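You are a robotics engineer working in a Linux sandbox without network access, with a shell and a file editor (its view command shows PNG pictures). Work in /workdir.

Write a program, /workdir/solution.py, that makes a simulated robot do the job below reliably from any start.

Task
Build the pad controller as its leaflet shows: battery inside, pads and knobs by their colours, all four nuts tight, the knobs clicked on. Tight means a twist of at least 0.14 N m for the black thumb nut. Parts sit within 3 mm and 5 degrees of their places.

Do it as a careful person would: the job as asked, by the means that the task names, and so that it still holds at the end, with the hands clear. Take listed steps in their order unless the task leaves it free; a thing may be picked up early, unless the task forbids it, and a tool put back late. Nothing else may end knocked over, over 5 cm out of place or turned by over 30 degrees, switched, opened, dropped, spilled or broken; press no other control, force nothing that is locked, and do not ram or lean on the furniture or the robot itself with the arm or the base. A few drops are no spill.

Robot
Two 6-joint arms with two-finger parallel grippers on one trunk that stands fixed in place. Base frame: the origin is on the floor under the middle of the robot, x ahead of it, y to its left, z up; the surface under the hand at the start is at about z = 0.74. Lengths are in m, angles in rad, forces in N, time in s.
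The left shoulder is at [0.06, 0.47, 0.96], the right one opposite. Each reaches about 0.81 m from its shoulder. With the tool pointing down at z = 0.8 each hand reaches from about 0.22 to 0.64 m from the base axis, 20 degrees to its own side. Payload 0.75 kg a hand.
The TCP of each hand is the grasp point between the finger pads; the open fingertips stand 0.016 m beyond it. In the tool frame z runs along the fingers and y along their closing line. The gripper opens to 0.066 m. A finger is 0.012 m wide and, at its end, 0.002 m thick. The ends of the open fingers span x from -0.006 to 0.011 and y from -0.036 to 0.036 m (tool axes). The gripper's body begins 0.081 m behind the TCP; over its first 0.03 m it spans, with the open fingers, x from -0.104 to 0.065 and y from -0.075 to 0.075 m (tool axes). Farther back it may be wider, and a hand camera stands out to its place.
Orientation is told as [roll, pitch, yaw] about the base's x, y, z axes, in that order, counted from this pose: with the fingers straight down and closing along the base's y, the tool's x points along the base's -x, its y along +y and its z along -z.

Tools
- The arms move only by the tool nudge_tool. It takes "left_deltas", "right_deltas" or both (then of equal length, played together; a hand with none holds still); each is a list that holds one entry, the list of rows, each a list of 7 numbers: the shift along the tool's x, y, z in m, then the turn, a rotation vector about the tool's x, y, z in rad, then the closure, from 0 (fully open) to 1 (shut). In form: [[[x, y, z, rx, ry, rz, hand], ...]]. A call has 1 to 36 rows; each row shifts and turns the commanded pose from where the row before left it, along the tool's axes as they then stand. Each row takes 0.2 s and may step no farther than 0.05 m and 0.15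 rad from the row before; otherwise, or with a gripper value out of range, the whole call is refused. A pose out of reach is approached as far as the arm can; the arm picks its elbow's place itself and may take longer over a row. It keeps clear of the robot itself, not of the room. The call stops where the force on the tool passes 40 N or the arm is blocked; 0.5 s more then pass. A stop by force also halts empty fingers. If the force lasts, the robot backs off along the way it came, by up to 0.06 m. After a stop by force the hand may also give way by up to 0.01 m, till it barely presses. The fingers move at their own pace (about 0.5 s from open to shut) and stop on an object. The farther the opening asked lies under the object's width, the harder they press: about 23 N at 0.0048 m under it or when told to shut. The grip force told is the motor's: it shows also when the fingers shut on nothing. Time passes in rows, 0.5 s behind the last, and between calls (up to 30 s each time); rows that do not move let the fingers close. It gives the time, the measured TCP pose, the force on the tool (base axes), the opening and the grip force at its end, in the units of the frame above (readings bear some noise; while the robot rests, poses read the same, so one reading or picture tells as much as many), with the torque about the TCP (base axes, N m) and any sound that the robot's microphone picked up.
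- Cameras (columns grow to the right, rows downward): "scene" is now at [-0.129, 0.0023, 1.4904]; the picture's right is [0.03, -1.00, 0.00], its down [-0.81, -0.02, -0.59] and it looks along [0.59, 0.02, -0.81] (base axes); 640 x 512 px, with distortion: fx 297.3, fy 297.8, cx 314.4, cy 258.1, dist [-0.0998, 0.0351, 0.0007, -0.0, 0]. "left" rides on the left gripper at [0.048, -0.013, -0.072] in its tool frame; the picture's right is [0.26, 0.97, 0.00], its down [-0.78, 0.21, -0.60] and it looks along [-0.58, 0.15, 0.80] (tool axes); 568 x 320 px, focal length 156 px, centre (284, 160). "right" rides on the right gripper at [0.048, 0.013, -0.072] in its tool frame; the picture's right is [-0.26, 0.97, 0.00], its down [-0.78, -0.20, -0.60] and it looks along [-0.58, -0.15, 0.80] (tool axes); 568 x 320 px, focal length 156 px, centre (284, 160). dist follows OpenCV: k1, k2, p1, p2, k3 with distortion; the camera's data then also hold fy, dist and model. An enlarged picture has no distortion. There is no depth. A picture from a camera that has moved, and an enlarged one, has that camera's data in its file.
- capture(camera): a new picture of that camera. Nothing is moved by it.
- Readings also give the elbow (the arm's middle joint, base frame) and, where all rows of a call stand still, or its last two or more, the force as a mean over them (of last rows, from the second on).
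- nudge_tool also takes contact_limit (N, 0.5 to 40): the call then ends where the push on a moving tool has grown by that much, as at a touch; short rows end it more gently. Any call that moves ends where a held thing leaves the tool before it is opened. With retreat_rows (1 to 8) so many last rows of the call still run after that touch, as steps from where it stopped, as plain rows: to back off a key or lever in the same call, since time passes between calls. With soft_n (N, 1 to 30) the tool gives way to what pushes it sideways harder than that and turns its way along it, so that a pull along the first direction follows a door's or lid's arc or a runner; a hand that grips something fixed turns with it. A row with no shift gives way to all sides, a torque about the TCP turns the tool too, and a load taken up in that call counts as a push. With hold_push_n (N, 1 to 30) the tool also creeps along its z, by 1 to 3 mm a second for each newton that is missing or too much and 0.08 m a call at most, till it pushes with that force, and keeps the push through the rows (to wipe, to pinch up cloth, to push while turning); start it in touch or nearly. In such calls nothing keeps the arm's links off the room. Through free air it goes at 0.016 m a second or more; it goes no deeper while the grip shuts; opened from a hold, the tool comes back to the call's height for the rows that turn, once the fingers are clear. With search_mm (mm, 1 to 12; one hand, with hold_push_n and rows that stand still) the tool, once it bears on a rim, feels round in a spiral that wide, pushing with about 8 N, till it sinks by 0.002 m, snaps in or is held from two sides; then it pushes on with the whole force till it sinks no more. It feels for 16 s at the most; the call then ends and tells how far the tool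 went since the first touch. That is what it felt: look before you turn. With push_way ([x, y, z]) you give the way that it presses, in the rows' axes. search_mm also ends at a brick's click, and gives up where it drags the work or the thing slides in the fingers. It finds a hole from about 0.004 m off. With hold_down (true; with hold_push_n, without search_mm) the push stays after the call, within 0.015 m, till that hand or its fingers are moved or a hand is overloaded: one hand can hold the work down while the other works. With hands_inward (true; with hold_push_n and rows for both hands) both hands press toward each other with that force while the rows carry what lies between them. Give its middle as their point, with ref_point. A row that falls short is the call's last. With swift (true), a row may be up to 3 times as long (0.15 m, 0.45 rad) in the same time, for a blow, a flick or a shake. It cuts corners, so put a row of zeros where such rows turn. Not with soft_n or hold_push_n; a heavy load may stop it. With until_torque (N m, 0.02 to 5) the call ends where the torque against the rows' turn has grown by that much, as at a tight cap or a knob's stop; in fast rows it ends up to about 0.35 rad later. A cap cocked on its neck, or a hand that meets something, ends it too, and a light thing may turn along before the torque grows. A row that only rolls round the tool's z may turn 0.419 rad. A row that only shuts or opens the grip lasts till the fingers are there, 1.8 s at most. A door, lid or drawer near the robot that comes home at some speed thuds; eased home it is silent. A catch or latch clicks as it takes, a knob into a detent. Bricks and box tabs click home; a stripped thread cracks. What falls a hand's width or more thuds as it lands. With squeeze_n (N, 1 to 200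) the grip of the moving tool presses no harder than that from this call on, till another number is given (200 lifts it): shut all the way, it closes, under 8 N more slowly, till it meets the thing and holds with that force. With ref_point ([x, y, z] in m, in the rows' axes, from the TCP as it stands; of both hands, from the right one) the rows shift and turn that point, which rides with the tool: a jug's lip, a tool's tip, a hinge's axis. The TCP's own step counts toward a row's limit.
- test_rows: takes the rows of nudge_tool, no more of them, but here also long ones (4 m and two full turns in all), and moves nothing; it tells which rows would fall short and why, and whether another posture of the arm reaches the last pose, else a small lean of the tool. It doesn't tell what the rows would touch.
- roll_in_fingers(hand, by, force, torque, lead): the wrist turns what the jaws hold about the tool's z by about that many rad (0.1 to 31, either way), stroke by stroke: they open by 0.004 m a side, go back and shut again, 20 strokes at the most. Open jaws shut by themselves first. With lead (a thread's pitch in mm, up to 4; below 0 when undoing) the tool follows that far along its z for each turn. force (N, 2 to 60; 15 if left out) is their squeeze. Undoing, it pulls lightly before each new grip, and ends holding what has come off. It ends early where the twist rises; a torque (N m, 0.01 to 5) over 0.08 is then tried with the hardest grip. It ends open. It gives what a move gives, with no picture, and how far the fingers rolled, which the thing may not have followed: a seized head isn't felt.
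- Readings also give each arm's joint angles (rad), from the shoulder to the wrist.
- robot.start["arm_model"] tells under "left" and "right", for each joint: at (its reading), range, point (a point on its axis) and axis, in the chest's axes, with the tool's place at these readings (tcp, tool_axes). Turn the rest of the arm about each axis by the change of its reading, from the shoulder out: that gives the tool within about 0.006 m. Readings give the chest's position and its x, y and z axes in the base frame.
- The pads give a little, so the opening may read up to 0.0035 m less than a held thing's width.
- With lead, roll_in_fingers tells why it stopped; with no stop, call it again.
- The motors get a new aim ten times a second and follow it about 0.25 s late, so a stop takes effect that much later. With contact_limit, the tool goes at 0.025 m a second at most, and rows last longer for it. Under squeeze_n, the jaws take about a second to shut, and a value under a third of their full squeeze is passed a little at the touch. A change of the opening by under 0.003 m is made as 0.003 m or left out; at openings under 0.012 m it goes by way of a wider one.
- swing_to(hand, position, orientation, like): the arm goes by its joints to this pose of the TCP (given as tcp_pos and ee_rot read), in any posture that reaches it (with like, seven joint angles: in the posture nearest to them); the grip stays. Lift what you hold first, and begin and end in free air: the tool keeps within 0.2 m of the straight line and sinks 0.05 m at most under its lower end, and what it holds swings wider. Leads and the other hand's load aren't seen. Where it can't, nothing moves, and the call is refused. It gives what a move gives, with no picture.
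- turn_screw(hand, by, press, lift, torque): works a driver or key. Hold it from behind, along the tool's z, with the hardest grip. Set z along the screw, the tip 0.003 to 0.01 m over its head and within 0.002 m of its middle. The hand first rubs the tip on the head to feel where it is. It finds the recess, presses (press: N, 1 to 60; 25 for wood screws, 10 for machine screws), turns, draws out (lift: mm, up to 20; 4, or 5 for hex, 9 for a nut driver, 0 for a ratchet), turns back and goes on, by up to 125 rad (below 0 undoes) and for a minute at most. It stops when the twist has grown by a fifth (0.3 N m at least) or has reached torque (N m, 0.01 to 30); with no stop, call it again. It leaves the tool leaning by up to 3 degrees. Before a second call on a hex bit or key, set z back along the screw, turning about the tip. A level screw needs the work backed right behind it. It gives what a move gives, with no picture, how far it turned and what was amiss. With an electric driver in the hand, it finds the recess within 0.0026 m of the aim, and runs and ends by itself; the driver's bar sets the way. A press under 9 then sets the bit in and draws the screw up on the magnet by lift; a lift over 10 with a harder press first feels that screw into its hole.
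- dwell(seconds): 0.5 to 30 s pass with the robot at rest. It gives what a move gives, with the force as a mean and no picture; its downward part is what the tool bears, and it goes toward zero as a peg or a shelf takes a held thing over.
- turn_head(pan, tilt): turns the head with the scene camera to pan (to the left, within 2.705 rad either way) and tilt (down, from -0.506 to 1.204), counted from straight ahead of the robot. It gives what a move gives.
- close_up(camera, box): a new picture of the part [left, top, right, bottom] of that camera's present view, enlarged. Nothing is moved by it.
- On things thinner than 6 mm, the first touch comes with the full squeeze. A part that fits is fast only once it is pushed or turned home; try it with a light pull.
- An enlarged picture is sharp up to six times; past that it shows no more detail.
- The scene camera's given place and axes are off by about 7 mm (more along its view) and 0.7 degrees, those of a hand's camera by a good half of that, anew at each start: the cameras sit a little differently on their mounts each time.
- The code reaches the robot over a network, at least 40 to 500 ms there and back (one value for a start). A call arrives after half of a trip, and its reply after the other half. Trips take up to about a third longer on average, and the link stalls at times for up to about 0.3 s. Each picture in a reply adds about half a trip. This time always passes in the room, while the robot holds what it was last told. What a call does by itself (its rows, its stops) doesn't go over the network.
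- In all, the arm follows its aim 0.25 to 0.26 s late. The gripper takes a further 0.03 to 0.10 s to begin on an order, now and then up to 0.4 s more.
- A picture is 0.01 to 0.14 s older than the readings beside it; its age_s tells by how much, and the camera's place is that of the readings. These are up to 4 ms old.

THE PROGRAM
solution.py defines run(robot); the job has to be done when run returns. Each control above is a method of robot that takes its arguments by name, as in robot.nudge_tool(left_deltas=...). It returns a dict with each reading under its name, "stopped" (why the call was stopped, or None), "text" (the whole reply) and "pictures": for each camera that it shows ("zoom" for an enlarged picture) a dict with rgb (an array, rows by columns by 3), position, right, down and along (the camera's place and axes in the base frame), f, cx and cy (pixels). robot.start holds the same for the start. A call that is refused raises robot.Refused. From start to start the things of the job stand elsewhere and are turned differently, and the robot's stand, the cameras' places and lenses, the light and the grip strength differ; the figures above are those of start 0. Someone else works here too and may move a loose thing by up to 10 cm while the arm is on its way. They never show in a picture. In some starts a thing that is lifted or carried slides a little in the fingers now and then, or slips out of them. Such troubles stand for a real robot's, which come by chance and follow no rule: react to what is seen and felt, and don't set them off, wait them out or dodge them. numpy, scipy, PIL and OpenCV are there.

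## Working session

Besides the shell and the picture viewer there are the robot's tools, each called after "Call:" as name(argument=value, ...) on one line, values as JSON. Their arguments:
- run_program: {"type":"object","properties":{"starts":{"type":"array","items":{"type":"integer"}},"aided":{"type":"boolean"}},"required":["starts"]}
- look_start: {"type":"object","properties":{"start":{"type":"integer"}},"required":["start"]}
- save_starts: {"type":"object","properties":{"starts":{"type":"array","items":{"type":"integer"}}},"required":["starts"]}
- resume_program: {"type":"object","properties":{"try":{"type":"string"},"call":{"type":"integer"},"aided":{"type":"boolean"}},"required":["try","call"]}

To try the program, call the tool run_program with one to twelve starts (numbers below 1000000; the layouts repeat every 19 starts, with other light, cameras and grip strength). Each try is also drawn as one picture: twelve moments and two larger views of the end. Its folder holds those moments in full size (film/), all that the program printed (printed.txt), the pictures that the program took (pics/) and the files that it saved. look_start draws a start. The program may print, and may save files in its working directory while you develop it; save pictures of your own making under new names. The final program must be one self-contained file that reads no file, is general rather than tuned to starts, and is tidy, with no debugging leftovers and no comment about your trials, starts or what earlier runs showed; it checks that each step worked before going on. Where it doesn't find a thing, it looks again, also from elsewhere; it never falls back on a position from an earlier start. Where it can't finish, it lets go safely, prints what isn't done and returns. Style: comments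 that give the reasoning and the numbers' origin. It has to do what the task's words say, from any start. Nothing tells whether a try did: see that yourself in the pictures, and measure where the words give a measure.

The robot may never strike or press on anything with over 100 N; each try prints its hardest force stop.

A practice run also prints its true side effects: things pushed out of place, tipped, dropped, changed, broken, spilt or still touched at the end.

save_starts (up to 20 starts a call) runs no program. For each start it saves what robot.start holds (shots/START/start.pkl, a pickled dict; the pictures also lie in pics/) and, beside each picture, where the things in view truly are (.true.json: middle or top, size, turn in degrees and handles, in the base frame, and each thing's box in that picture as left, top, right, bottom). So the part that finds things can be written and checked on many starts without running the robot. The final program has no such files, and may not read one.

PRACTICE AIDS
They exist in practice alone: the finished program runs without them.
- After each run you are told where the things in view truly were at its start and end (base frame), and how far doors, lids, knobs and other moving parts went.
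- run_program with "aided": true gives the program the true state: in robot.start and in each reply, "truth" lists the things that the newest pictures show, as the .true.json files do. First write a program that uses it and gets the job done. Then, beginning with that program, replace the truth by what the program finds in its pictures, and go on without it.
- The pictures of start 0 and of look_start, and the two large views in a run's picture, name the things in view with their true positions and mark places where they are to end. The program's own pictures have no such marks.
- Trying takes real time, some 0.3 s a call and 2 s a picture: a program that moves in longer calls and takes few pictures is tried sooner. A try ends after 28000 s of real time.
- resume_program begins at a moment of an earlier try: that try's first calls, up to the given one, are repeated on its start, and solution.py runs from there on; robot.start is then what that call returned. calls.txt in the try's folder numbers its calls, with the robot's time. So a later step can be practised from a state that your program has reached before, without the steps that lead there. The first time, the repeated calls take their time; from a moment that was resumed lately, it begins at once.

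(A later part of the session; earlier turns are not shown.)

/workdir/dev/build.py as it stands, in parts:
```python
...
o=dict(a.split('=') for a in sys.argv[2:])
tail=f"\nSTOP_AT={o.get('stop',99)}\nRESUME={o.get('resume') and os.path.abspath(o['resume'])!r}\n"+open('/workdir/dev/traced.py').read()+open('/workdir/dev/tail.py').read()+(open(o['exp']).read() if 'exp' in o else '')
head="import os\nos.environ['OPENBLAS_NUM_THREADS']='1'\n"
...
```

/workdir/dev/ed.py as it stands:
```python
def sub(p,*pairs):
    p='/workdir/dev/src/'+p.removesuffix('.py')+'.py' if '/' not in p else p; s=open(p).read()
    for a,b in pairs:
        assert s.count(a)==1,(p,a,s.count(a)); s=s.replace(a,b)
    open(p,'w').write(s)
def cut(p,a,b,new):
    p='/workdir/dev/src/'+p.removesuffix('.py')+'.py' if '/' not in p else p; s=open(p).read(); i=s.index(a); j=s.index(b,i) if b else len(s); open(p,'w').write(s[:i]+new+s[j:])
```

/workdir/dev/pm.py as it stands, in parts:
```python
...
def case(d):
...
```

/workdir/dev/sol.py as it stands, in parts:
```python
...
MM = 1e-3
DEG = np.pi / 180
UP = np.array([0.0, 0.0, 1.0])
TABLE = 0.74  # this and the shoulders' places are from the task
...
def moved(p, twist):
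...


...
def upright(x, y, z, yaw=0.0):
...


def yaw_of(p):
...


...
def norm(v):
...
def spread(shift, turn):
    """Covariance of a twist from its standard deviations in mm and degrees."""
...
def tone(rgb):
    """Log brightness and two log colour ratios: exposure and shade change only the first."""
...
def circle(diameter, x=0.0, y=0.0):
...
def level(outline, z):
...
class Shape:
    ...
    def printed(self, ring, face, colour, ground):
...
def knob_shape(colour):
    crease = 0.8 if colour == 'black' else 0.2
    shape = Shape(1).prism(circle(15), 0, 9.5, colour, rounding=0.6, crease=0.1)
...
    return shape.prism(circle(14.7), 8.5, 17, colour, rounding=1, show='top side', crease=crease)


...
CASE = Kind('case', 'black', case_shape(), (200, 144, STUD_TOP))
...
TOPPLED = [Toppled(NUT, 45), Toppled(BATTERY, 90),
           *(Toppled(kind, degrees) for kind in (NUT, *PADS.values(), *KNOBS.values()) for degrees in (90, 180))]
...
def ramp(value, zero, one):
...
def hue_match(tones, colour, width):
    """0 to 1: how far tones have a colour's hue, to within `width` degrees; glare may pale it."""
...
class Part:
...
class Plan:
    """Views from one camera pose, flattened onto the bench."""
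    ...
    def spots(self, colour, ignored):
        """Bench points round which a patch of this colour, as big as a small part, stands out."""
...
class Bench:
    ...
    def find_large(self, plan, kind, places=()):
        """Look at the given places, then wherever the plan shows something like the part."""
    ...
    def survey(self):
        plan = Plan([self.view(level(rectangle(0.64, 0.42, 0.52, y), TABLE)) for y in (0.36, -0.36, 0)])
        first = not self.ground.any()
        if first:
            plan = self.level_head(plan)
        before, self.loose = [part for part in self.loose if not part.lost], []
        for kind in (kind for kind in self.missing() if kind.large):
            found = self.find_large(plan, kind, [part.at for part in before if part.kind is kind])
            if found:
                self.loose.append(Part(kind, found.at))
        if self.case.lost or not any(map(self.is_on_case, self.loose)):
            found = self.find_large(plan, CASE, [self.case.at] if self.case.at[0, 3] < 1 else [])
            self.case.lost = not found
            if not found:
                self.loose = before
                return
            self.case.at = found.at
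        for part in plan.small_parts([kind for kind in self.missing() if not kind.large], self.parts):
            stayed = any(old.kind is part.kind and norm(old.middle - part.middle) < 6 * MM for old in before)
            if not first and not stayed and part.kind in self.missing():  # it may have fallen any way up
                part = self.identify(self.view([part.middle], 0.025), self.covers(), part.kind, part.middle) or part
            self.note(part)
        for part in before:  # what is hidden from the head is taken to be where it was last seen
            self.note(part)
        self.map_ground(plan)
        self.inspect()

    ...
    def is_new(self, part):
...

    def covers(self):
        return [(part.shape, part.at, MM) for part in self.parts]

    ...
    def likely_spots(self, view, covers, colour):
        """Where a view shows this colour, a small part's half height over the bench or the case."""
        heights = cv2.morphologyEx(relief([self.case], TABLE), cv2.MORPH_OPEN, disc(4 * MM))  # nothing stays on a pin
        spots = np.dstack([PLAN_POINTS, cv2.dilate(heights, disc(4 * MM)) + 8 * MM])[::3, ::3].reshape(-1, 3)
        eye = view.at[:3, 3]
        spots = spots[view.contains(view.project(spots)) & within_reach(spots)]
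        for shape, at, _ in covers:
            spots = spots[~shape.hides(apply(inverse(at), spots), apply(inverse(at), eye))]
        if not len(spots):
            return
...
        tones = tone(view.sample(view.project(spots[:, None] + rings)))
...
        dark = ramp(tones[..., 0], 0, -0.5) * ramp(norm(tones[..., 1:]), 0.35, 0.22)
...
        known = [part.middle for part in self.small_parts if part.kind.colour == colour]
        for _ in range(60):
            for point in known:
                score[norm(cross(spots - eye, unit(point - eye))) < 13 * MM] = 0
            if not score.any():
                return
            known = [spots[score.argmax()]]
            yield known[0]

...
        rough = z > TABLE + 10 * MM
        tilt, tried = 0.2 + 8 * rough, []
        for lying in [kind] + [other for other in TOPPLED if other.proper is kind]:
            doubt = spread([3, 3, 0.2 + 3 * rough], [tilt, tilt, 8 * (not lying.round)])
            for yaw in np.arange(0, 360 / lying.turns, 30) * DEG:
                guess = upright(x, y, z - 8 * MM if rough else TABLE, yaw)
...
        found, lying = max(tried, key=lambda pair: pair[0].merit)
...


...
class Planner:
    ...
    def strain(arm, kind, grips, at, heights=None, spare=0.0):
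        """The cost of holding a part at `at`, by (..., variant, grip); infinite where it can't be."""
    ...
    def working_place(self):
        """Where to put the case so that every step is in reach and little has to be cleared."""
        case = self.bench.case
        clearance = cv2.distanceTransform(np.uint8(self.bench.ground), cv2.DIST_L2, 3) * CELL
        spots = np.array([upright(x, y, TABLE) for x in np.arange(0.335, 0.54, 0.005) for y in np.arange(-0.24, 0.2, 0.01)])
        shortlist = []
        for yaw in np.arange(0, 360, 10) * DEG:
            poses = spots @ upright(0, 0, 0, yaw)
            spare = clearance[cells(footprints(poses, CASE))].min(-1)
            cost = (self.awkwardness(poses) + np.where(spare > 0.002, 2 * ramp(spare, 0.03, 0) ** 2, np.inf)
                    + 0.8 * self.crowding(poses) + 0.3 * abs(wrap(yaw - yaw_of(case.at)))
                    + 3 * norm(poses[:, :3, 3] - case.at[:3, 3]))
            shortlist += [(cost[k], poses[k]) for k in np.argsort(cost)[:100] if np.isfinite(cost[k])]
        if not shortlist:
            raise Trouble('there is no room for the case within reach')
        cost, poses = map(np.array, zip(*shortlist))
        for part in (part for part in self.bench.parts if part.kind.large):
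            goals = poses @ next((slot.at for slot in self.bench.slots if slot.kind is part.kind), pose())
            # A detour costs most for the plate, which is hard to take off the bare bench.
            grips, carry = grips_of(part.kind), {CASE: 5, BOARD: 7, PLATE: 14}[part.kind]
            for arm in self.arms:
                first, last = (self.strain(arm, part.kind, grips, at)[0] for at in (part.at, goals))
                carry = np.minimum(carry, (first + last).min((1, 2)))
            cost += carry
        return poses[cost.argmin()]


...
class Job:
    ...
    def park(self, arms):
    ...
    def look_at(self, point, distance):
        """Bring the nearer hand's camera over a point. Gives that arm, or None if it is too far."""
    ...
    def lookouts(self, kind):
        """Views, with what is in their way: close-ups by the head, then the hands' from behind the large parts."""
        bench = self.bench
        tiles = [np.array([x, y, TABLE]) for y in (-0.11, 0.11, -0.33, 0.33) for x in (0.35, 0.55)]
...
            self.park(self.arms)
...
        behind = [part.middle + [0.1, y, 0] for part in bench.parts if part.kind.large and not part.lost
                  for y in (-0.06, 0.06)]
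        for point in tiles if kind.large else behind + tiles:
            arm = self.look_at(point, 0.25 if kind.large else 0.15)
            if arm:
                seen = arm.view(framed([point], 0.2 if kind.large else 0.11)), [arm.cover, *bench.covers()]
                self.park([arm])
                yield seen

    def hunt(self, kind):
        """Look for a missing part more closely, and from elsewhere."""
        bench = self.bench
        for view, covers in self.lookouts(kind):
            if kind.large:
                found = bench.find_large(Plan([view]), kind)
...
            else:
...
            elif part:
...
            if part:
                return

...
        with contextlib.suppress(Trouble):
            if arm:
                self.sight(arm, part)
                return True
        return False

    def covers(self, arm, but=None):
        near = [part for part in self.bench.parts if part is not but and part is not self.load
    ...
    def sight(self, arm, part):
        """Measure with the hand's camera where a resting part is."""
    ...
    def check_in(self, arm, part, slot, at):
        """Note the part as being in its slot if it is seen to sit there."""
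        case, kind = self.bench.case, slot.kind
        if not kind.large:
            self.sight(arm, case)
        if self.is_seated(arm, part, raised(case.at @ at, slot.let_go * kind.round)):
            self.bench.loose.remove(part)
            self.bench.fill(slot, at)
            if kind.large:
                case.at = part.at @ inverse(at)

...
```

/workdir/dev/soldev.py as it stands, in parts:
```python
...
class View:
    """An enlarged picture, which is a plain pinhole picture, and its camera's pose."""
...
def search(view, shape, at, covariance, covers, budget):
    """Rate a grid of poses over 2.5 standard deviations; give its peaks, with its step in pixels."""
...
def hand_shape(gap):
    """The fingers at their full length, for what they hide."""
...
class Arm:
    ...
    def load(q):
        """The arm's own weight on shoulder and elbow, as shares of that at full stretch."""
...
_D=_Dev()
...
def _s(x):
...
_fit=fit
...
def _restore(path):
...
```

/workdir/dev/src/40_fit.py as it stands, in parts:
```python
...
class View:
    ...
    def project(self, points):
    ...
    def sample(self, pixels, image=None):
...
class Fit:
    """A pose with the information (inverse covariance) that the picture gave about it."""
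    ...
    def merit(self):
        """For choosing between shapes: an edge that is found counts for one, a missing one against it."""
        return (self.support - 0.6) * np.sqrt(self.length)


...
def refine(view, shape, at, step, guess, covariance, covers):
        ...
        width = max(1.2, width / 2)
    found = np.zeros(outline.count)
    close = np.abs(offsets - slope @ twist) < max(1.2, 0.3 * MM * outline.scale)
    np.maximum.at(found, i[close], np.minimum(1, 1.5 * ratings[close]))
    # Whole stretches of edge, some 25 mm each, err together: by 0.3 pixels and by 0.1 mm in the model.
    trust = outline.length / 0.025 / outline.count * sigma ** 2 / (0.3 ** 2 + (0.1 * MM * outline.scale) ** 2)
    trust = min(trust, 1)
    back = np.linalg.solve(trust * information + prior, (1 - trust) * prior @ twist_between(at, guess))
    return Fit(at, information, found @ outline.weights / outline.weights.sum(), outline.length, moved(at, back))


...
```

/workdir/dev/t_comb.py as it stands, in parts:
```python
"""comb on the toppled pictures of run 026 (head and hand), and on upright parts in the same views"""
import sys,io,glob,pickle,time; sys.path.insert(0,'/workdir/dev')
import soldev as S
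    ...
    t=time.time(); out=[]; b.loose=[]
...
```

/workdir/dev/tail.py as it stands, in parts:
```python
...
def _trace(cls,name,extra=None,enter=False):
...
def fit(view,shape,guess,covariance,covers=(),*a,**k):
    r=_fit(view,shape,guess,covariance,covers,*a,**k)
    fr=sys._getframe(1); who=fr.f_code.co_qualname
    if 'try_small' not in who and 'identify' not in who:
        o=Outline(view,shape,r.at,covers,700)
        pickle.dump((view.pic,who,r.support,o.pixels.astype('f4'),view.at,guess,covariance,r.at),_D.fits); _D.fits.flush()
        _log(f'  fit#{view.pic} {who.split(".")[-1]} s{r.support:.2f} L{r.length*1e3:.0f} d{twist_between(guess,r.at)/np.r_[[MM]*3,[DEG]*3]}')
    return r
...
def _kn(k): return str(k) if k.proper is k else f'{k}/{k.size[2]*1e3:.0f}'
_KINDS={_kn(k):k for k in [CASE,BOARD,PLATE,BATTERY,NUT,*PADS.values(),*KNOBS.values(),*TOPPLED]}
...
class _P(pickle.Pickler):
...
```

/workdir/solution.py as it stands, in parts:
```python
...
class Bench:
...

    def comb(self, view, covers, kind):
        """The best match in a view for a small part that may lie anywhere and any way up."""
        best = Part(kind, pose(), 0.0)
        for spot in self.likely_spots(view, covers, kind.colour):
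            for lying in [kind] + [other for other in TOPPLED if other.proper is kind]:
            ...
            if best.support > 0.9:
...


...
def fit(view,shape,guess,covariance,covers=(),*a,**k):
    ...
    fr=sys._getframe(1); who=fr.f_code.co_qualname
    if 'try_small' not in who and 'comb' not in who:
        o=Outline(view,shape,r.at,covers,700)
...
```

View /tmp/a.png

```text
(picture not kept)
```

```bash
cd /workdir; cat > /tmp/e.py <<'EOF'
import sys; sys.path.insert(0,'/workdir/dev')
from ed import *
sub('30_parts',("    shape.printed(level(circle(6.6)[::-1], 0), -UP, 'black', 'grey')\n",
 "    for bore in (6.1, 6.4):  # twice, for it alone tells which way up a knob is\n        shape.printed(level(circle(bore)[::-1], 0), -UP, 'black', 'grey')\n"))
sub('40_fit',("(self.support - 0.7) * np.sqrt(self.length)","(self.support - 0.6) * np.sqrt(self.length)"))
cut('70_bench',"        rings = level(","        known = [part.middle",'''        rings = level(np.vstack([circle(9)[::3] * size for size in (0.6, 1.3, 2.2, 5)]), 0) * MM
        tones = tone(view.sample(view.project(spots[:, None] + rings)))
        greyest = np.argsort(norm(tones[:, 0, 1:]))[:1 + len(spots) // 2]
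        tones -= np.median(tones[greyest, 0], 0)
        dark = ramp(tones[..., 0], 0, -0.5) * ramp(norm(tones[..., 1:]), 0.35, 0.22)
        match = (dark if colour == 'black' else hue_match(tones, colour, 16)).reshape(-1, 4, 8).mean(2)
        score = (match[:, 1] > 0.3) * (1 + match @ [0.3, 0.4, 0.3, -0.7])
''')
cut('70_bench',"    def comb(",None,'''    def identify(self, view, covers, kind, spot):
        """The small part that a view shows at a spot, lying any way up and on anything, or None."""
        x, y, z = spot
        rough = z > TABLE + 10 * MM
        tilt, tried = 0.2 + 8 * rough, []
        for lying in [kind] + [other for other in TOPPLED if other.proper is kind]:
            doubt = spread([3, 3, 0.2 + 3 * rough], [tilt, tilt, 8 * (not lying.round)])
            for yaw in np.arange(0, 360 / lying.turns, 30) * DEG:
                guess = upright(x, y, z - 8 * MM if rough else TABLE, yaw)
                tried.append((fit(view, lying.shape, guess, doubt, covers, 500 + 1500 * rough, min(lying.turns, 3)), lying))
        found, lying = max(tried, key=lambda pair: pair[0].merit)
        part = Part(lying, found.tempered, found.support)
        return part if found.support > 0.76 and found.length > 0.05 and self.is_new(part) else None
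''')
sub('70_bench',("self.comb(self.view","self.identify(self.view"))
cut('80_job',"    def hunt(","    def covers(",'''    def hunt(self, kind):
        """Look for a missing part more closely, and from elsewhere."""
        bench = self.bench
        for view, covers in self.lookouts(kind):
            if kind.large:
                found = bench.find_large(Plan([view]), kind)
                part = found and Part(kind, found.at)
            else:
                parts = (bench.identify(view, covers, kind, spot) for spot in bench.likely_spots(view, covers, kind.colour))
                part = next(filter(self.confirm, filter(None, parts)), None)
            if part and kind is CASE:
                bench.case.at = part.at
            elif part:
                bench.loose.append(part)
            if part:
                return

    def confirm(self, part):
        """So free a search can match chance edges; those don't show from a second place."""
        arm = self.look_at(part.middle, 0.06)
        with contextlib.suppress(Trouble):
            if arm:
                self.sight(arm, part)
                return True
        return False

''')
sub('80_job',("""        if not kind.large:
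            yield from ((bench.view([point], 0.115), bench.covers()) for point in [bench.case.middle, *tiles])
""","""        for point in [] if kind.large else [bench.case.middle, *tiles]:
            self.park(self.arms)
            yield bench.view([point], 0.115), bench.covers()
"""))
sub('dev/tail.py',("_trace(Bench,'comb')","_trace(Bench,'identify')"),("'comb' not in who","'identify' not in who"))
sub('dev/t_comb.py',("""    for _ in range(1 if gap else 3):
        p=b.comb(v,cov,S._KINDS[k])
        if not p: break
""","""    for n,spot in enumerate(b.likely_spots(v,cov,S._KINDS[k].colour)):
        p=b.identify(v,cov,S._KINDS[k],spot)
        if not p: continue
"""),("{S._kn(p.kind)} y","#{n} {S._kn(p.kind).split()[-1]} s{p.support:.2f} z{p.at[2,3]*1e3-740:.0f} y"),("out,f'","out,n,f'"))
EOF
python /tmp/e.py; python dev/build.py; python dev/t_comb.py
```

```text
orange knob 90 hand ['#0 knob/15 s0.95 z0 y3 d4'] 1 0s
orange knob 90 hand [] 3 1s
orange knob 90 head ['#0 knob/15 s0.95 z0 y1 d4', '#1 knob s0.96 z-0 y0 d68'] 59 16s
orange knob 180 hand ['#0 knob/17 s0.92 z0 y0 d7'] 2 0s
orange knob 180 hand [] 3 1s
orange knob 180 head ['#0 knob s0.94 z-0 y-0 d7', '#1 knob s0.97 z-0 y0 d69'] 59 16s
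black knob 90 hand ['#0 knob/15 s0.88 z-0 y-3 d5'] 13 2s
black knob 90 hand [] 10 2s
black knob 90 head ['#1 knob/15 s0.94 z-0 y179 d5', '#3 knob s0.92 z0 y-0 d93', '#7 knob/15 s0.88 z0 y178 d294'] 59 14s
black knob 180 hand ['#0 knob/17 s0.90 z0 y-0 d4'] 12 2s
black knob 180 hand ['#0 knob s0.94 z0 y-0 d82'] 14 2s
black knob 180 head ['#7 knob/17 s0.89 z0 y-0 d4', '#12 knob/15 s0.82 z0 y-38 d84'] 59 14s
nut 90 hand ['#0 nut/21 s0.86 z-0 y-1 d3'] 13 4s
nut 90 hand ['#0 nut s0.89 z0 y0 d59'] 19 5s
nut 90 head ['#2 nut/21 s0.89 z0 y1 d3', '#17 nut s0.99 z0 y0 d83'] 59 24s
nut 180 hand [] 12 3s
nut 180 hand ['#0 nut/15 s0.77 z0 y0 d3', '#1 nut s0.92 z0 y0 d59'] 20 5s
nut 180 head ['#2 nut s0.96 z0 y0 d4', '#18 nut s1.00 z0 y0 d83'] 59 22s
green pad 90 hand ['#0 pad/26 s0.90 z0 y-0 d6'] 5 2s
green pad 90 hand ['#0 pad/26 s1.00 z-0 y-1 d5'] 4 1s
green pad 90 head ['#2 pad/26 s0.99 z0 y-179 d8', '#3 pad/26 s0.78 z0 y81 d183'] 6 2s
green pad 180 hand ['#0 pad/15 s0.88 z0 y-1 d5'] 5 2s
green pad 180 hand ['#0 pad/15 s0.85 z0 y0 d4'] 3 1s
green pad 180 head ['#1 pad/15 s1.00 z-0 y89 d5'] 6 2s
red pad 90 hand ['#0 pad/15 s0.95 z0 y60 d27'] 5 2s
red pad 90 hand ['#0 pad s0.95 z0 y60 d27'] 4 1s
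red pad 90 head ['#0 pad s0.98 z0 y14 d121', '#2 pad s1.00 z-0 y59 d28'] 11 3s
```

```bash
cd /workdir; cat > /tmp/e.py <<'EOF'
import sys; sys.path.insert(0,'/workdir/dev')
from ed import *
cut('70_bench',"    def identify(",None,'''    def identify(self, view, covers, kind, spot):
        """The small part that a view shows at a spot, lying any way up and on anything, or None."""
        rough = spot[2] > TABLE + 10 * MM
        tilt, tried, turned = 0.2 + 8 * rough, [], 0.0
        floor = spot[2] - 8 * MM if rough else TABLE
        for shift in (4, 1.5):  # the second round starts all shapes from the first one's best match
            for lying in [kind] + [other for other in TOPPLED if other.proper is kind]:
                doubt = spread([shift, shift, 0.2 + 3 * rough], [tilt, tilt, 8 * (not lying.round)])
                for yaw in np.arange(0, 360 / lying.turns, 30) * DEG:
                    guess = upright(*spot[:2], floor, turned + yaw)
                    tried.append((fit(view, lying.shape, guess, doubt, covers, 2000, min(lying.turns, 4)), lying))
            found, lying = max(tried, key=lambda pair: pair[0].merit)
            part = Part(lying, found.tempered, found.support)
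            spot, turned = part.middle, yaw_of(part.at)
            if found.support < 0.62:
                return None
        return part if found.support > 0.76 and found.length > 0.05 and self.is_new(part) else None
''')
EOF
python /tmp/e.py; python dev/build.py; sed -i 's/        if not p: continue/        if n==0: out.append(f"spot{(spot-mid)*1e3}")\n        if n>20: break\n        if not p: continue/' dev/t_comb.py; python dev/t_comb.py
```

```text
orange knob 90 hand ['spot[ 3.  -2.5 -1.8]', '#0 knob/15 s0.95 z0 y2 d4'] 1 1s
orange knob 90 hand ['spot[ 3.   6.5 -1.8]'] 3 1s
orange knob 90 head ['spot[ 3.   2.  -1.8]', '#0 knob/15 s0.95 z-0 y0 d4', '#1 knob s0.96 z-0 y-0 d68'] 21 7s
orange knob 180 hand ['spot[ 3.  -6.9 -2.4]', '#0 knob/17 s0.92 z0 y0 d7'] 2 1s
orange knob 180 hand ['spot[ 3.   2.1 -2.4]'] 3 2s
orange knob 180 head ['spot[ 7.5 -6.9 -2.4]', '#0 knob s0.94 z-0 y-0 d7', '#1 knob s0.97 z-0 y0 d69'] 21 8s
black knob 90 hand ['spot[ 1.   3.5 -1.8]', '#0 knob/15 s0.88 z-0 y-3 d5'] 13 5s
black knob 90 hand ['spot[ 41.5 -37.   -1.8]'] 10 3s
black knob 90 head ['spot[ 41.5 -32.5  -1.8]', '#1 knob/15 s0.94 z-0 y179 d5', '#3 knob s0.92 z0 y-0 d93', '#7 knob/15 s0.88 z0 y178 d294'] 21 8s
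black knob 180 hand ['spot[-0.5  0.1 -2.4]', '#0 knob/17 s0.90 z0 y-0 d4'] 12 5s
black knob 180 hand ['spot[-77.   13.6  -2.4]', '#0 knob s0.94 z0 y-0 d82'] 14 4s
black knob 180 head ['spot[143.5 139.6  -2.4]', '#7 knob/17 s0.89 z0 y-0 d4', '#12 knob/15 s0.84 z0 y-40 d84'] 21 7s
nut 90 hand ['spot[ 5.1  0.5 -2.9]', '#0 nut/21 s0.89 z-0 y-1 d3'] 13 9s
nut 90 hand ['spot[-53.4  27.5  -2.9]', '#0 nut s0.93 z0 y0 d59'] 19 13s
nut 90 head ['spot[104.1  99.5  -2.9]', '#2 nut/21 s0.90 z0 y1 d3', '#15 nut/21 s0.78 z0 y149 d57', '#17 nut s0.99 z0 y0 d83'] 21 13s
nut 180 hand ['spot[-8.5  0.2 -2.3]', '#0 nut/15 s0.82 z0 y0 d3'] 12 8s
nut 180 hand ['spot[-53.5  27.2  -2.3]', '#0 nut s0.94 z0 y0 d59', '#1 nut s0.84 z-0 y-0 d4'] 21 15s
nut 180 head ['spot[104.   99.2  -2.3]', '#2 nut s0.96 z0 y0 d4', '#18 nut s1.00 z0 y0 d83'] 21 13s
green pad 90 hand ['spot[10.5 -5.  -6.6]', '#0 pad/26 s0.90 z0 y-1 d6'] 5 5s
green pad 90 hand ['spot[-3.   8.5 -6.6]', '#0 pad/26 s0.98 z0 y-1 d6'] 4 5s
green pad 90 head ['spot[24.   8.5 -6.6]', '#0 pad/26 s0.98 z0 y-179 d8'] 6 5s
green pad 180 hand ['spot[-3.  -5.  -3.1]', '#0 pad/15 s0.87 z0 y90 d5'] 5 5s
green pad 180 hand ['spot[-12.   -0.5  -3.1]', '#0 pad/15 s0.95 z0 y180 d4'] 3 3s
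green pad 180 head ['spot[  78.  -162.5   -3.1]', '#1 pad/15 s1.00 z-0 y-0 d5'] 5 4s
red pad 90 hand ['spot[10.5 20.  -6.6]', '#0 pad/15 s0.95 z0 y150 d27'] 5 5s
red pad 90 hand ['spot[ 1.5 15.5 -6.6]', '#0 pad/15 s0.97 z0 y60 d27'] 4 4s
red pad 90 head ['spot[-61.5 101.   -6.6]', '#0 pad s0.98 z0 y103 d121', '#2 pad/15 s1.00 z-0 y59 d28'] 10 9s
```

```bash
cd /workdir; cat > /tmp/d.py <<'EOF'
import sys,io,glob,pickle,time; sys.path.insert(0,'/workdir/dev')
import soldev as S
from soldev import *
S._D.txt=io.StringIO(); S._D.robot=None; S._D.fits=io.BytesIO()
for n in (22,59,23):
    k,deg,rgb,fo,c,at,mid,tr,gap,tool=pickle.load(open(f'runs/026_start6/top_{n}.pkl','rb')); kind=S._KINDS[k]
    v=View(dict(rgb=rgb,f=fo,cx=c[0]+.5,cy=c[1]+.5),at); cov=[(hand_shape(gap),tool,MM)] if gap else []
    l=[o for o in TOPPLED if o.proper is kind][-1]
    for d in ((0,0),(3,2),(-3,2),(3,-4),(6,-6)):
        g=upright(*(mid[:2]+np.array(d)*MM),TABLE)
        r=S._fit(v,l.shape,g,spread([4,4,.2],[.2,.2,0]),cov,2000,4)
        print(n,d,f'{r.support:.2f} L{r.length*1e3:.0f}',(r.at[:3,3]-mid)*1e3,[((a[:2,3]-mid[:2])*1e3,round(s,1)) for a,s in itertools.islice(search(v,l.shape,g,spread([4,4,.2],[.2,.2,0]),cov,2000),2)])
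EOF
python /tmp/d.py
```

```text
22 (0, 0) 0.97 L165 [ 3.8 -4.9 -9.8] [(array([ 3.7, -4.9]), 2.0), (array([ 4.1, -5.8]), 2.0)]
22 (3, 2) 0.95 L165 [ 3.8 -4.9 -9.8] [(array([ 4.1, -4.9]), 2.0), (array([ 3.5, -4.1]), 2.0)]
22 (-3, 2) 0.95 L165 [ 3.8 -4.9 -9.7] [(array([ 3.6, -4.9]), 2.0), (array([ 3.9, -5.8]), 2.0)]
22 (3, -4) 0.95 L165 [ 3.8 -4.9 -9.8] [(array([ 4.1, -5.2]), 2.0), (array([ 3.6, -4.3]), 2.0)]
22 (6, -6) 0.95 L165 [ 3.8 -5.  -9.8] [(array([ 4. , -5.2]), 2.0), (array([ 3.5, -4.2]), 2.0)]
59 (0, 0) 0.94 L151 [  1.8   0.4 -10.3] [(array([1.9, 0.3]), 2.0), (array([-6.4,  4.7]), 2.0)]
59 (3, 2) 0.93 L151 [  1.8   0.4 -10.3] [(array([ 1.9, -0. ]), 2.0), (array([3., 2.]), 2.0)]
59 (-3, 2) 0.93 L151 [  1.8   0.4 -10.3] [(array([1.7, 0.8]), 2.0), (array([-6.6,  5.2]), 2.0)]
59 (3, -4) 0.94 L151 [  1.8   0.4 -10.3] [(array([1.8, 0.5]), 2.0), (array([-0.6, -0.7]), 2.0)]
59 (6, -6) 0.94 L151 [  1.8   0.4 -10.3] [(array([2., 0.]), 2.0), (array([3.1, 2.1]), 2.0)]
23 (0, 0) 0.88 L168 [  4.9  -4.1 -10.3] [(array([ 5.1, -4. ]), 2.0), (array([ 2.9, -2.8]), 2.0)]
23 (3, 2) 0.89 L168 [  4.9  -4.1 -10.4] [(array([ 4.4, -3.5]), 2.0), (array([ 6.7, -4.7]), 2.0)]
23 (-3, 2) 0.88 L168 [  4.9  -4.1 -10.3] [(array([ 5.5, -3.8]), 2.0), (array([ 3.2, -2.6]), 2.0)]
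23 (3, -4) 0.89 L168 [  4.9  -4.1 -10.4] [(array([ 4.6, -3.7]), 2.0), (array([ 6.9, -4.9]), 2.0)]
23 (6, -6) 0.89 L168 [  4.9  -4.1 -10.4] [(array([ 5.4, -4.5]), 2.0), (array([ 3.1, -3.2]), 2.0)]
```

```bash
cd /workdir; cat > /tmp/d.py <<'EOF'
import sys,io,glob,pickle,time; sys.path.insert(0,'/workdir/dev')
import soldev as S
from soldev import *
S._D.txt=io.StringIO(); S._D.robot=None; S._D.fits=io.BytesIO()
job=S._restore('runs/022_start6/state_0254_slot2.pkl'); b=job.bench; b.loose=[]
L=[]
def f(v,sh,*a): r=S._fit(v,sh,*a); L.append((r,sh)); return r
S.fit=f
for n in (22,59,23):
    k,deg,rgb,fo,c,at,mid,tr,gap,tool=pickle.load(open(f'runs/026_start6/top_{n}.pkl','rb')); kind=S._KINDS[k]
    v=View(dict(rgb=rgb,f=fo,cx=c[0]+.5,cy=c[1]+.5),at); cov=b.covers()+([(hand_shape(gap),tool,MM)] if gap else [])
    L.clear(); p=b.identify(v,cov,kind,np.r_[mid[:2],TABLE+.008]); print(n,p and S._s(p))
    for sh in {s for r,s in L}:
        r=max((r for r,s in L if s is sh),key=lambda r:r.merit); print('  ',[n for n,k in S._KINDS.items() if k.shape is sh],f'{r.support:.2f} L{r.length*1e3:.0f} m{r.merit:.3f}',(r.at[:3,3]-mid)*1e3)
EOF
python /tmp/d.py
```

```text
22 orange knob/17(303.9 -205.1 0.1 y0.0 t0.0)
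   ['orange knob/17'] 0.97 L165 m0.149 [ 3.8 -4.9 -9.8]
   ['orange knob'] 0.81 L124 m0.073 [  4.   -5.4 -10.1]
   ['orange knob/15'] 0.44 L159 m-0.062 [  6.7  -5.4 -10.4]
59 nut/15(421.3 -319.3 0.0 y-0.0 t0.0)
   ['nut/15'] 0.94 L151 m0.133 [  1.8   0.4 -10.3]
   ['nut/22'] 0.75 L109 m0.050 [ -2.4   2.7 -10.4]
   ['nut'] 0.85 L119 m0.085 [ -1.2   2.2 -10.3]
   ['nut/21'] 0.77 L131 m0.063 [ -0.1   1.5 -10.3]
23 orange knob(305.3 -204.4 0.0 y0.0 t0.0)
   ['orange knob/17'] 0.88 L168 m0.114 [  4.9  -4.1 -10.3]
   ['orange knob'] 0.94 L126 m0.119 [  5.3  -4.4 -10.4]
   ['orange knob/15'] 0.71 L129 m0.040 [  5.3  -4.6 -10.4]
```

```bash
cd /workdir; sed -i 's/L.clear(); p=b.identify(v,cov,kind,np.r_\[mid\[:2\],TABLE+.008\])/sp=min(b.likely_spots(v,cov,kind.colour),key=lambda s:norm(s-mid)); print((sp-mid)*1e3,[(s-mid)*1e3 for s in b.likely_spots(v,cov,kind.colour)][:3]); L.clear(); p=b.identify(v,cov,kind,sp)/' /tmp/d.py; python /tmp/d.py; cat dev/t_comb.py | tail -14
```

```text
[ 3.  -6.9 -2.4] [array([ 3. , -6.9, -2.4]), array([-64.5, -42.9,  -2.4])]
22 orange knob/17(303.9 -205.1 0.0 y0.0 t0.0)
   ['orange knob/17'] 0.96 L165 m0.146 [ 3.8 -4.9 -9.8]
   ['orange knob'] 0.80 L124 m0.069 [  4.   -5.4 -10.1]
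   ['orange knob/15'] 0.43 L168 m-0.069 [  4.2  -5.  -10.3]
[-4.   4.7 -2.3] [array([104. ,  99.2,  -2.3]), array([-4. ,  4.7, -2.3]), array([153.5,  99.2,  -2.3])]
59 nut/15(421.3 -319.3 0.0 y-0.0 t0.0)
   ['nut/15'] 0.94 L151 m0.133 [  1.8   0.4 -10.3]
   ['nut/22'] 0.75 L109 m0.050 [ -2.4   2.7 -10.4]
   ['nut'] 0.84 L119 m0.083 [ -1.2   2.2 -10.3]
   ['nut/21'] 0.77 L131 m0.061 [ -0.1   1.5 -10.3]
[ 3.   6.6 -2.4] [array([ 7.5, -6.9, -2.4]), array([-24. , -65.4,  -2.4]), array([ -82.5, -128.4,   -2.4])]
23 orange knob(305.3 -204.4 -0.0 y0.0 t0.0)
   ['orange knob/17'] 0.89 L168 m0.117 [  4.9  -4.1 -10.4]
   ['orange knob'] 0.93 L126 m0.119 [  5.3  -4.4 -10.4]
   ['orange knob/15'] 0.72 L129 m0.045 [  5.3  -4.5 -10.4]
from soldev import *
S._D.txt=io.StringIO(); S._D.robot=None; S._D.fits=io.BytesIO()
job=S._restore('runs/022_start6/state_0254_slot2.pkl'); b=job.bench; b.loose=[]
for f in sorted(glob.glob('runs/026_start6/top_*.pkl'),key=lambda f:int(f.split('_')[-1][:-4])):
    k,deg,rgb,fo,c,at,mid,tr,gap,tool=pickle.load(open(f,'rb'))
    v=View(dict(rgb=rgb,f=fo,cx=c[0]+.5,cy=c[1]+.5),at); cov=b.covers()+([(hand_shape(gap),tool,MM)] if gap else [])
    t=time.time(); out=[]; b.loose=[]
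    for n,spot in enumerate(b.likely_spots(v,cov,S._KINDS[k].colour)):
        p=b.identify(v,cov,S._KINDS[k],spot)
        if n==0: out.append(f"spot{(spot-mid)*1e3}")
        if n>20: break
        if not p: continue
        out.append(f'#{n} {S._kn(p.kind).split()[-1]} s{p.support:.2f} z{p.at[2,3]*1e3-740:.0f} y{yaw_of(p.at)/DEG:.0f} d{norm(p.middle-mid)*1e3:.0f}'); b.loose.append(p)
    print(k,deg,'hand' if gap else 'head',out,n,f'{time.time()-t:.0f}s')
```

```bash
cd /workdir; cat > /tmp/e.py <<'EOF'
import sys; sys.path.insert(0,'/workdir/dev')
from ed import *
sub('40_fit',("    return Fit(at, information, found @ outline.weights / outline.weights.sum(), outline.length, moved(at, back))",
"    return Fit(at, information, np.average(found, weights=outline.weights), outline.length * outline.weights.mean(),\n               moved(at, back))"))
sub('70_bench',("found.length > 0.05 and","found.length > 0.042 and"))
sub('75_planning',("""                first, last = (self.strain(arm, part.kind, grips, at)[0] for at in (part.at, goals))
                carry = np.minimum(carry, (first + last).min((1, 2)))
""","""                for grip, first in zip(grips, self.strain(arm, part.kind, grips, part.at)[0][0]):
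                    if np.isfinite(first):
                        carry = np.minimum(carry, first + self.strain(arm, part.kind, [grip], goals)[0].ravel())
"""))
sub('dev/t_comb.py',("at); cov=b.covers()","at); b.loose=[]; cov=b.covers()"),("""        if n==0: out.append(f"spot{(spot-mid)*1e3}")\n""",""))
EOF
python /tmp/e.py; python dev/build.py; python dev/t_comb.py | cut -c1-150 & /usr/bin/time -f "%M KB" python dev/dry.py runs/022_start{1,3,4,8} | cut -c1-250; wait; free -m
```

```text
orange knob 90 hand ['#0 knob/15 s0.95 z0 y2 d4'] 1 1s
orange knob 90 hand ['#0 knob/15 s0.93 z0 y2 d4'] 2 2s
orange knob 90 head ['#0 knob/15 s0.95 z-0 y0 d4', '#1 knob s0.96 z-0 y-0 d68'] 21 9s
orange knob 180 hand ['#0 knob/17 s0.91 z-0 y-0 d7'] 2 2s
orange knob 180 hand ['#0 knob/17 s0.96 z0 y0 d7'] 1 1s
orange knob 180 head ['#0 knob/17 s0.89 z-0 y-0 d7', '#1 knob s0.97 z-0 y0 d69'] 21 8s
black knob 90 hand ['#0 knob/15 s0.88 z-0 y-3 d5'] 13 6s
black knob 90 hand ['#0 knob/15 s0.88 z-0 y180 d5'] 9 4s
black knob 90 head ['#1 knob/15 s0.94 z-0 y179 d5', '#3 knob s0.92 z0 y-0 d93', '#7 knob/15 s0.88 z0 y178 d294'] 21 9s
black knob 180 hand ['#0 knob/17 s0.90 z0 y-0 d4'] 12 5s
black knob 180 hand ['#0 knob/17 s0.79 z0 y-0 d4', '#1 knob s0.94 z0 y-0 d82'] 13 5s
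black knob 180 head ['#6 knob s0.90 z0 y0 d82', '#8 knob/17 s0.89 z0 y-0 d4'] 21 7s
nut 90 hand ['#0 nut/21 s0.89 z-0 y-1 d3'] 13 9s
nut 90 hand ['#0 nut s0.93 z0 y0 d59', '#1 nut/21 s0.89 z-0 y0 d3'] 19 15s
nut 90 head ['#2 nut/21 s0.90 z0 y1 d3', '#5 nut s0.98 z0 y0 d59', '#17 nut s0.99 z0 y0 d83'] 21 13s
nut 180 hand ['#0 nut/15 s0.79 z0 y-0 d3'] 13 10s
nut 180 hand ['#0 nut/15 s0.78 z0 y0 d3', '#1 nut s0.94 z0 y0 d59'] 20 16s
nut 180 head ['#1 nut/15 s0.94 z0 y-0 d3', '#4 nut s0.98 z0 y0 d59', '#18 nut s1.00 z0 y0 d83'] 21 15s
green pad 90 hand ['#0 pad/26 s0.90 z0 y-1 d6'] 5 5s
green pad 90 hand ['#0 pad/26 s0.89 z0 y-0 d6'] 5 6s
green pad 90 head ['#0 pad/26 s0.99 z0 y-179 d8'] 7 6s
green pad 180 hand ['#0 pad/15 s0.98 z0 y-0 d5'] 7 6s
green pad 180 hand ['#0 pad/15 s0.99 z0 y-1 d4'] 5 5s
green pad 180 head ['#0 pad/15 s1.00 z0 y179 d4', '#2 pad s1.00 z0 y-9 d189'] 8 7s
red pad 90 hand ['#0 pad/15 s0.95 z0 y150 d27'] 5 5s
red pad 90 hand ['#0 pad/15 s0.97 z0 y149 d27'] 5 4s
red pad 90 head ['#0 pad s0.98 z0 y103 d121', '#1 pad/15 s0.99 z0 y60 d28'] 11 9s
               total        used        free      shared  buff/cache   available
Mem:            3984         353        3627          13         231        3630
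Swap:              0           0           0bash: /usr/bin/time: No such file or directory
```

```bash
cd /workdir; cat >> dev/dry.py <<'EOF'
    import resource; print('peak MB',resource.getrusage(0).ru_maxrss//1024)
EOF
python dev/dry.py runs/022_start{1,3,4,8} | cut -c1-250; python dev/build.py dev; python -m pyflakes dev/sol.py 2>&1 | head
```

```text
1 26 moves 4s: case:r1.9/28/L0.86>(340,-20,-90) boar:l0.9/10/L0.79 [no yellow pad is to be seen] plat:r0.6/-10/L0.86
3 29 moves 6s: case:l5.0/-20/L0.87>(425,185,180) case:l0.5/-10/L0.68>(380,-60,90) boar:l1.0/-10/L0.92 [no yellow pad is to be seen] plat:r3.3/-28/L0.97
4 31 moves 6s: case:r8.7/28/L0.88>(500,-90,-30) case:r3.0/36/L0.80>(430,-10,90) boar:l3.5/28/L0.94 plat:r1.8/-10/L0.96 nut:r3.7/-36>
8 29 moves 6s: case:r4.9/28/L0.89>(425,-390,90) case:r0.3/0/L0.61>(385,0,90) boar:l0.6/0/L0.84 [no yellow pad is to be seen] plat:r1.3/0/L0.95
peak MB 120
python3.13: No module named pyflakes
```

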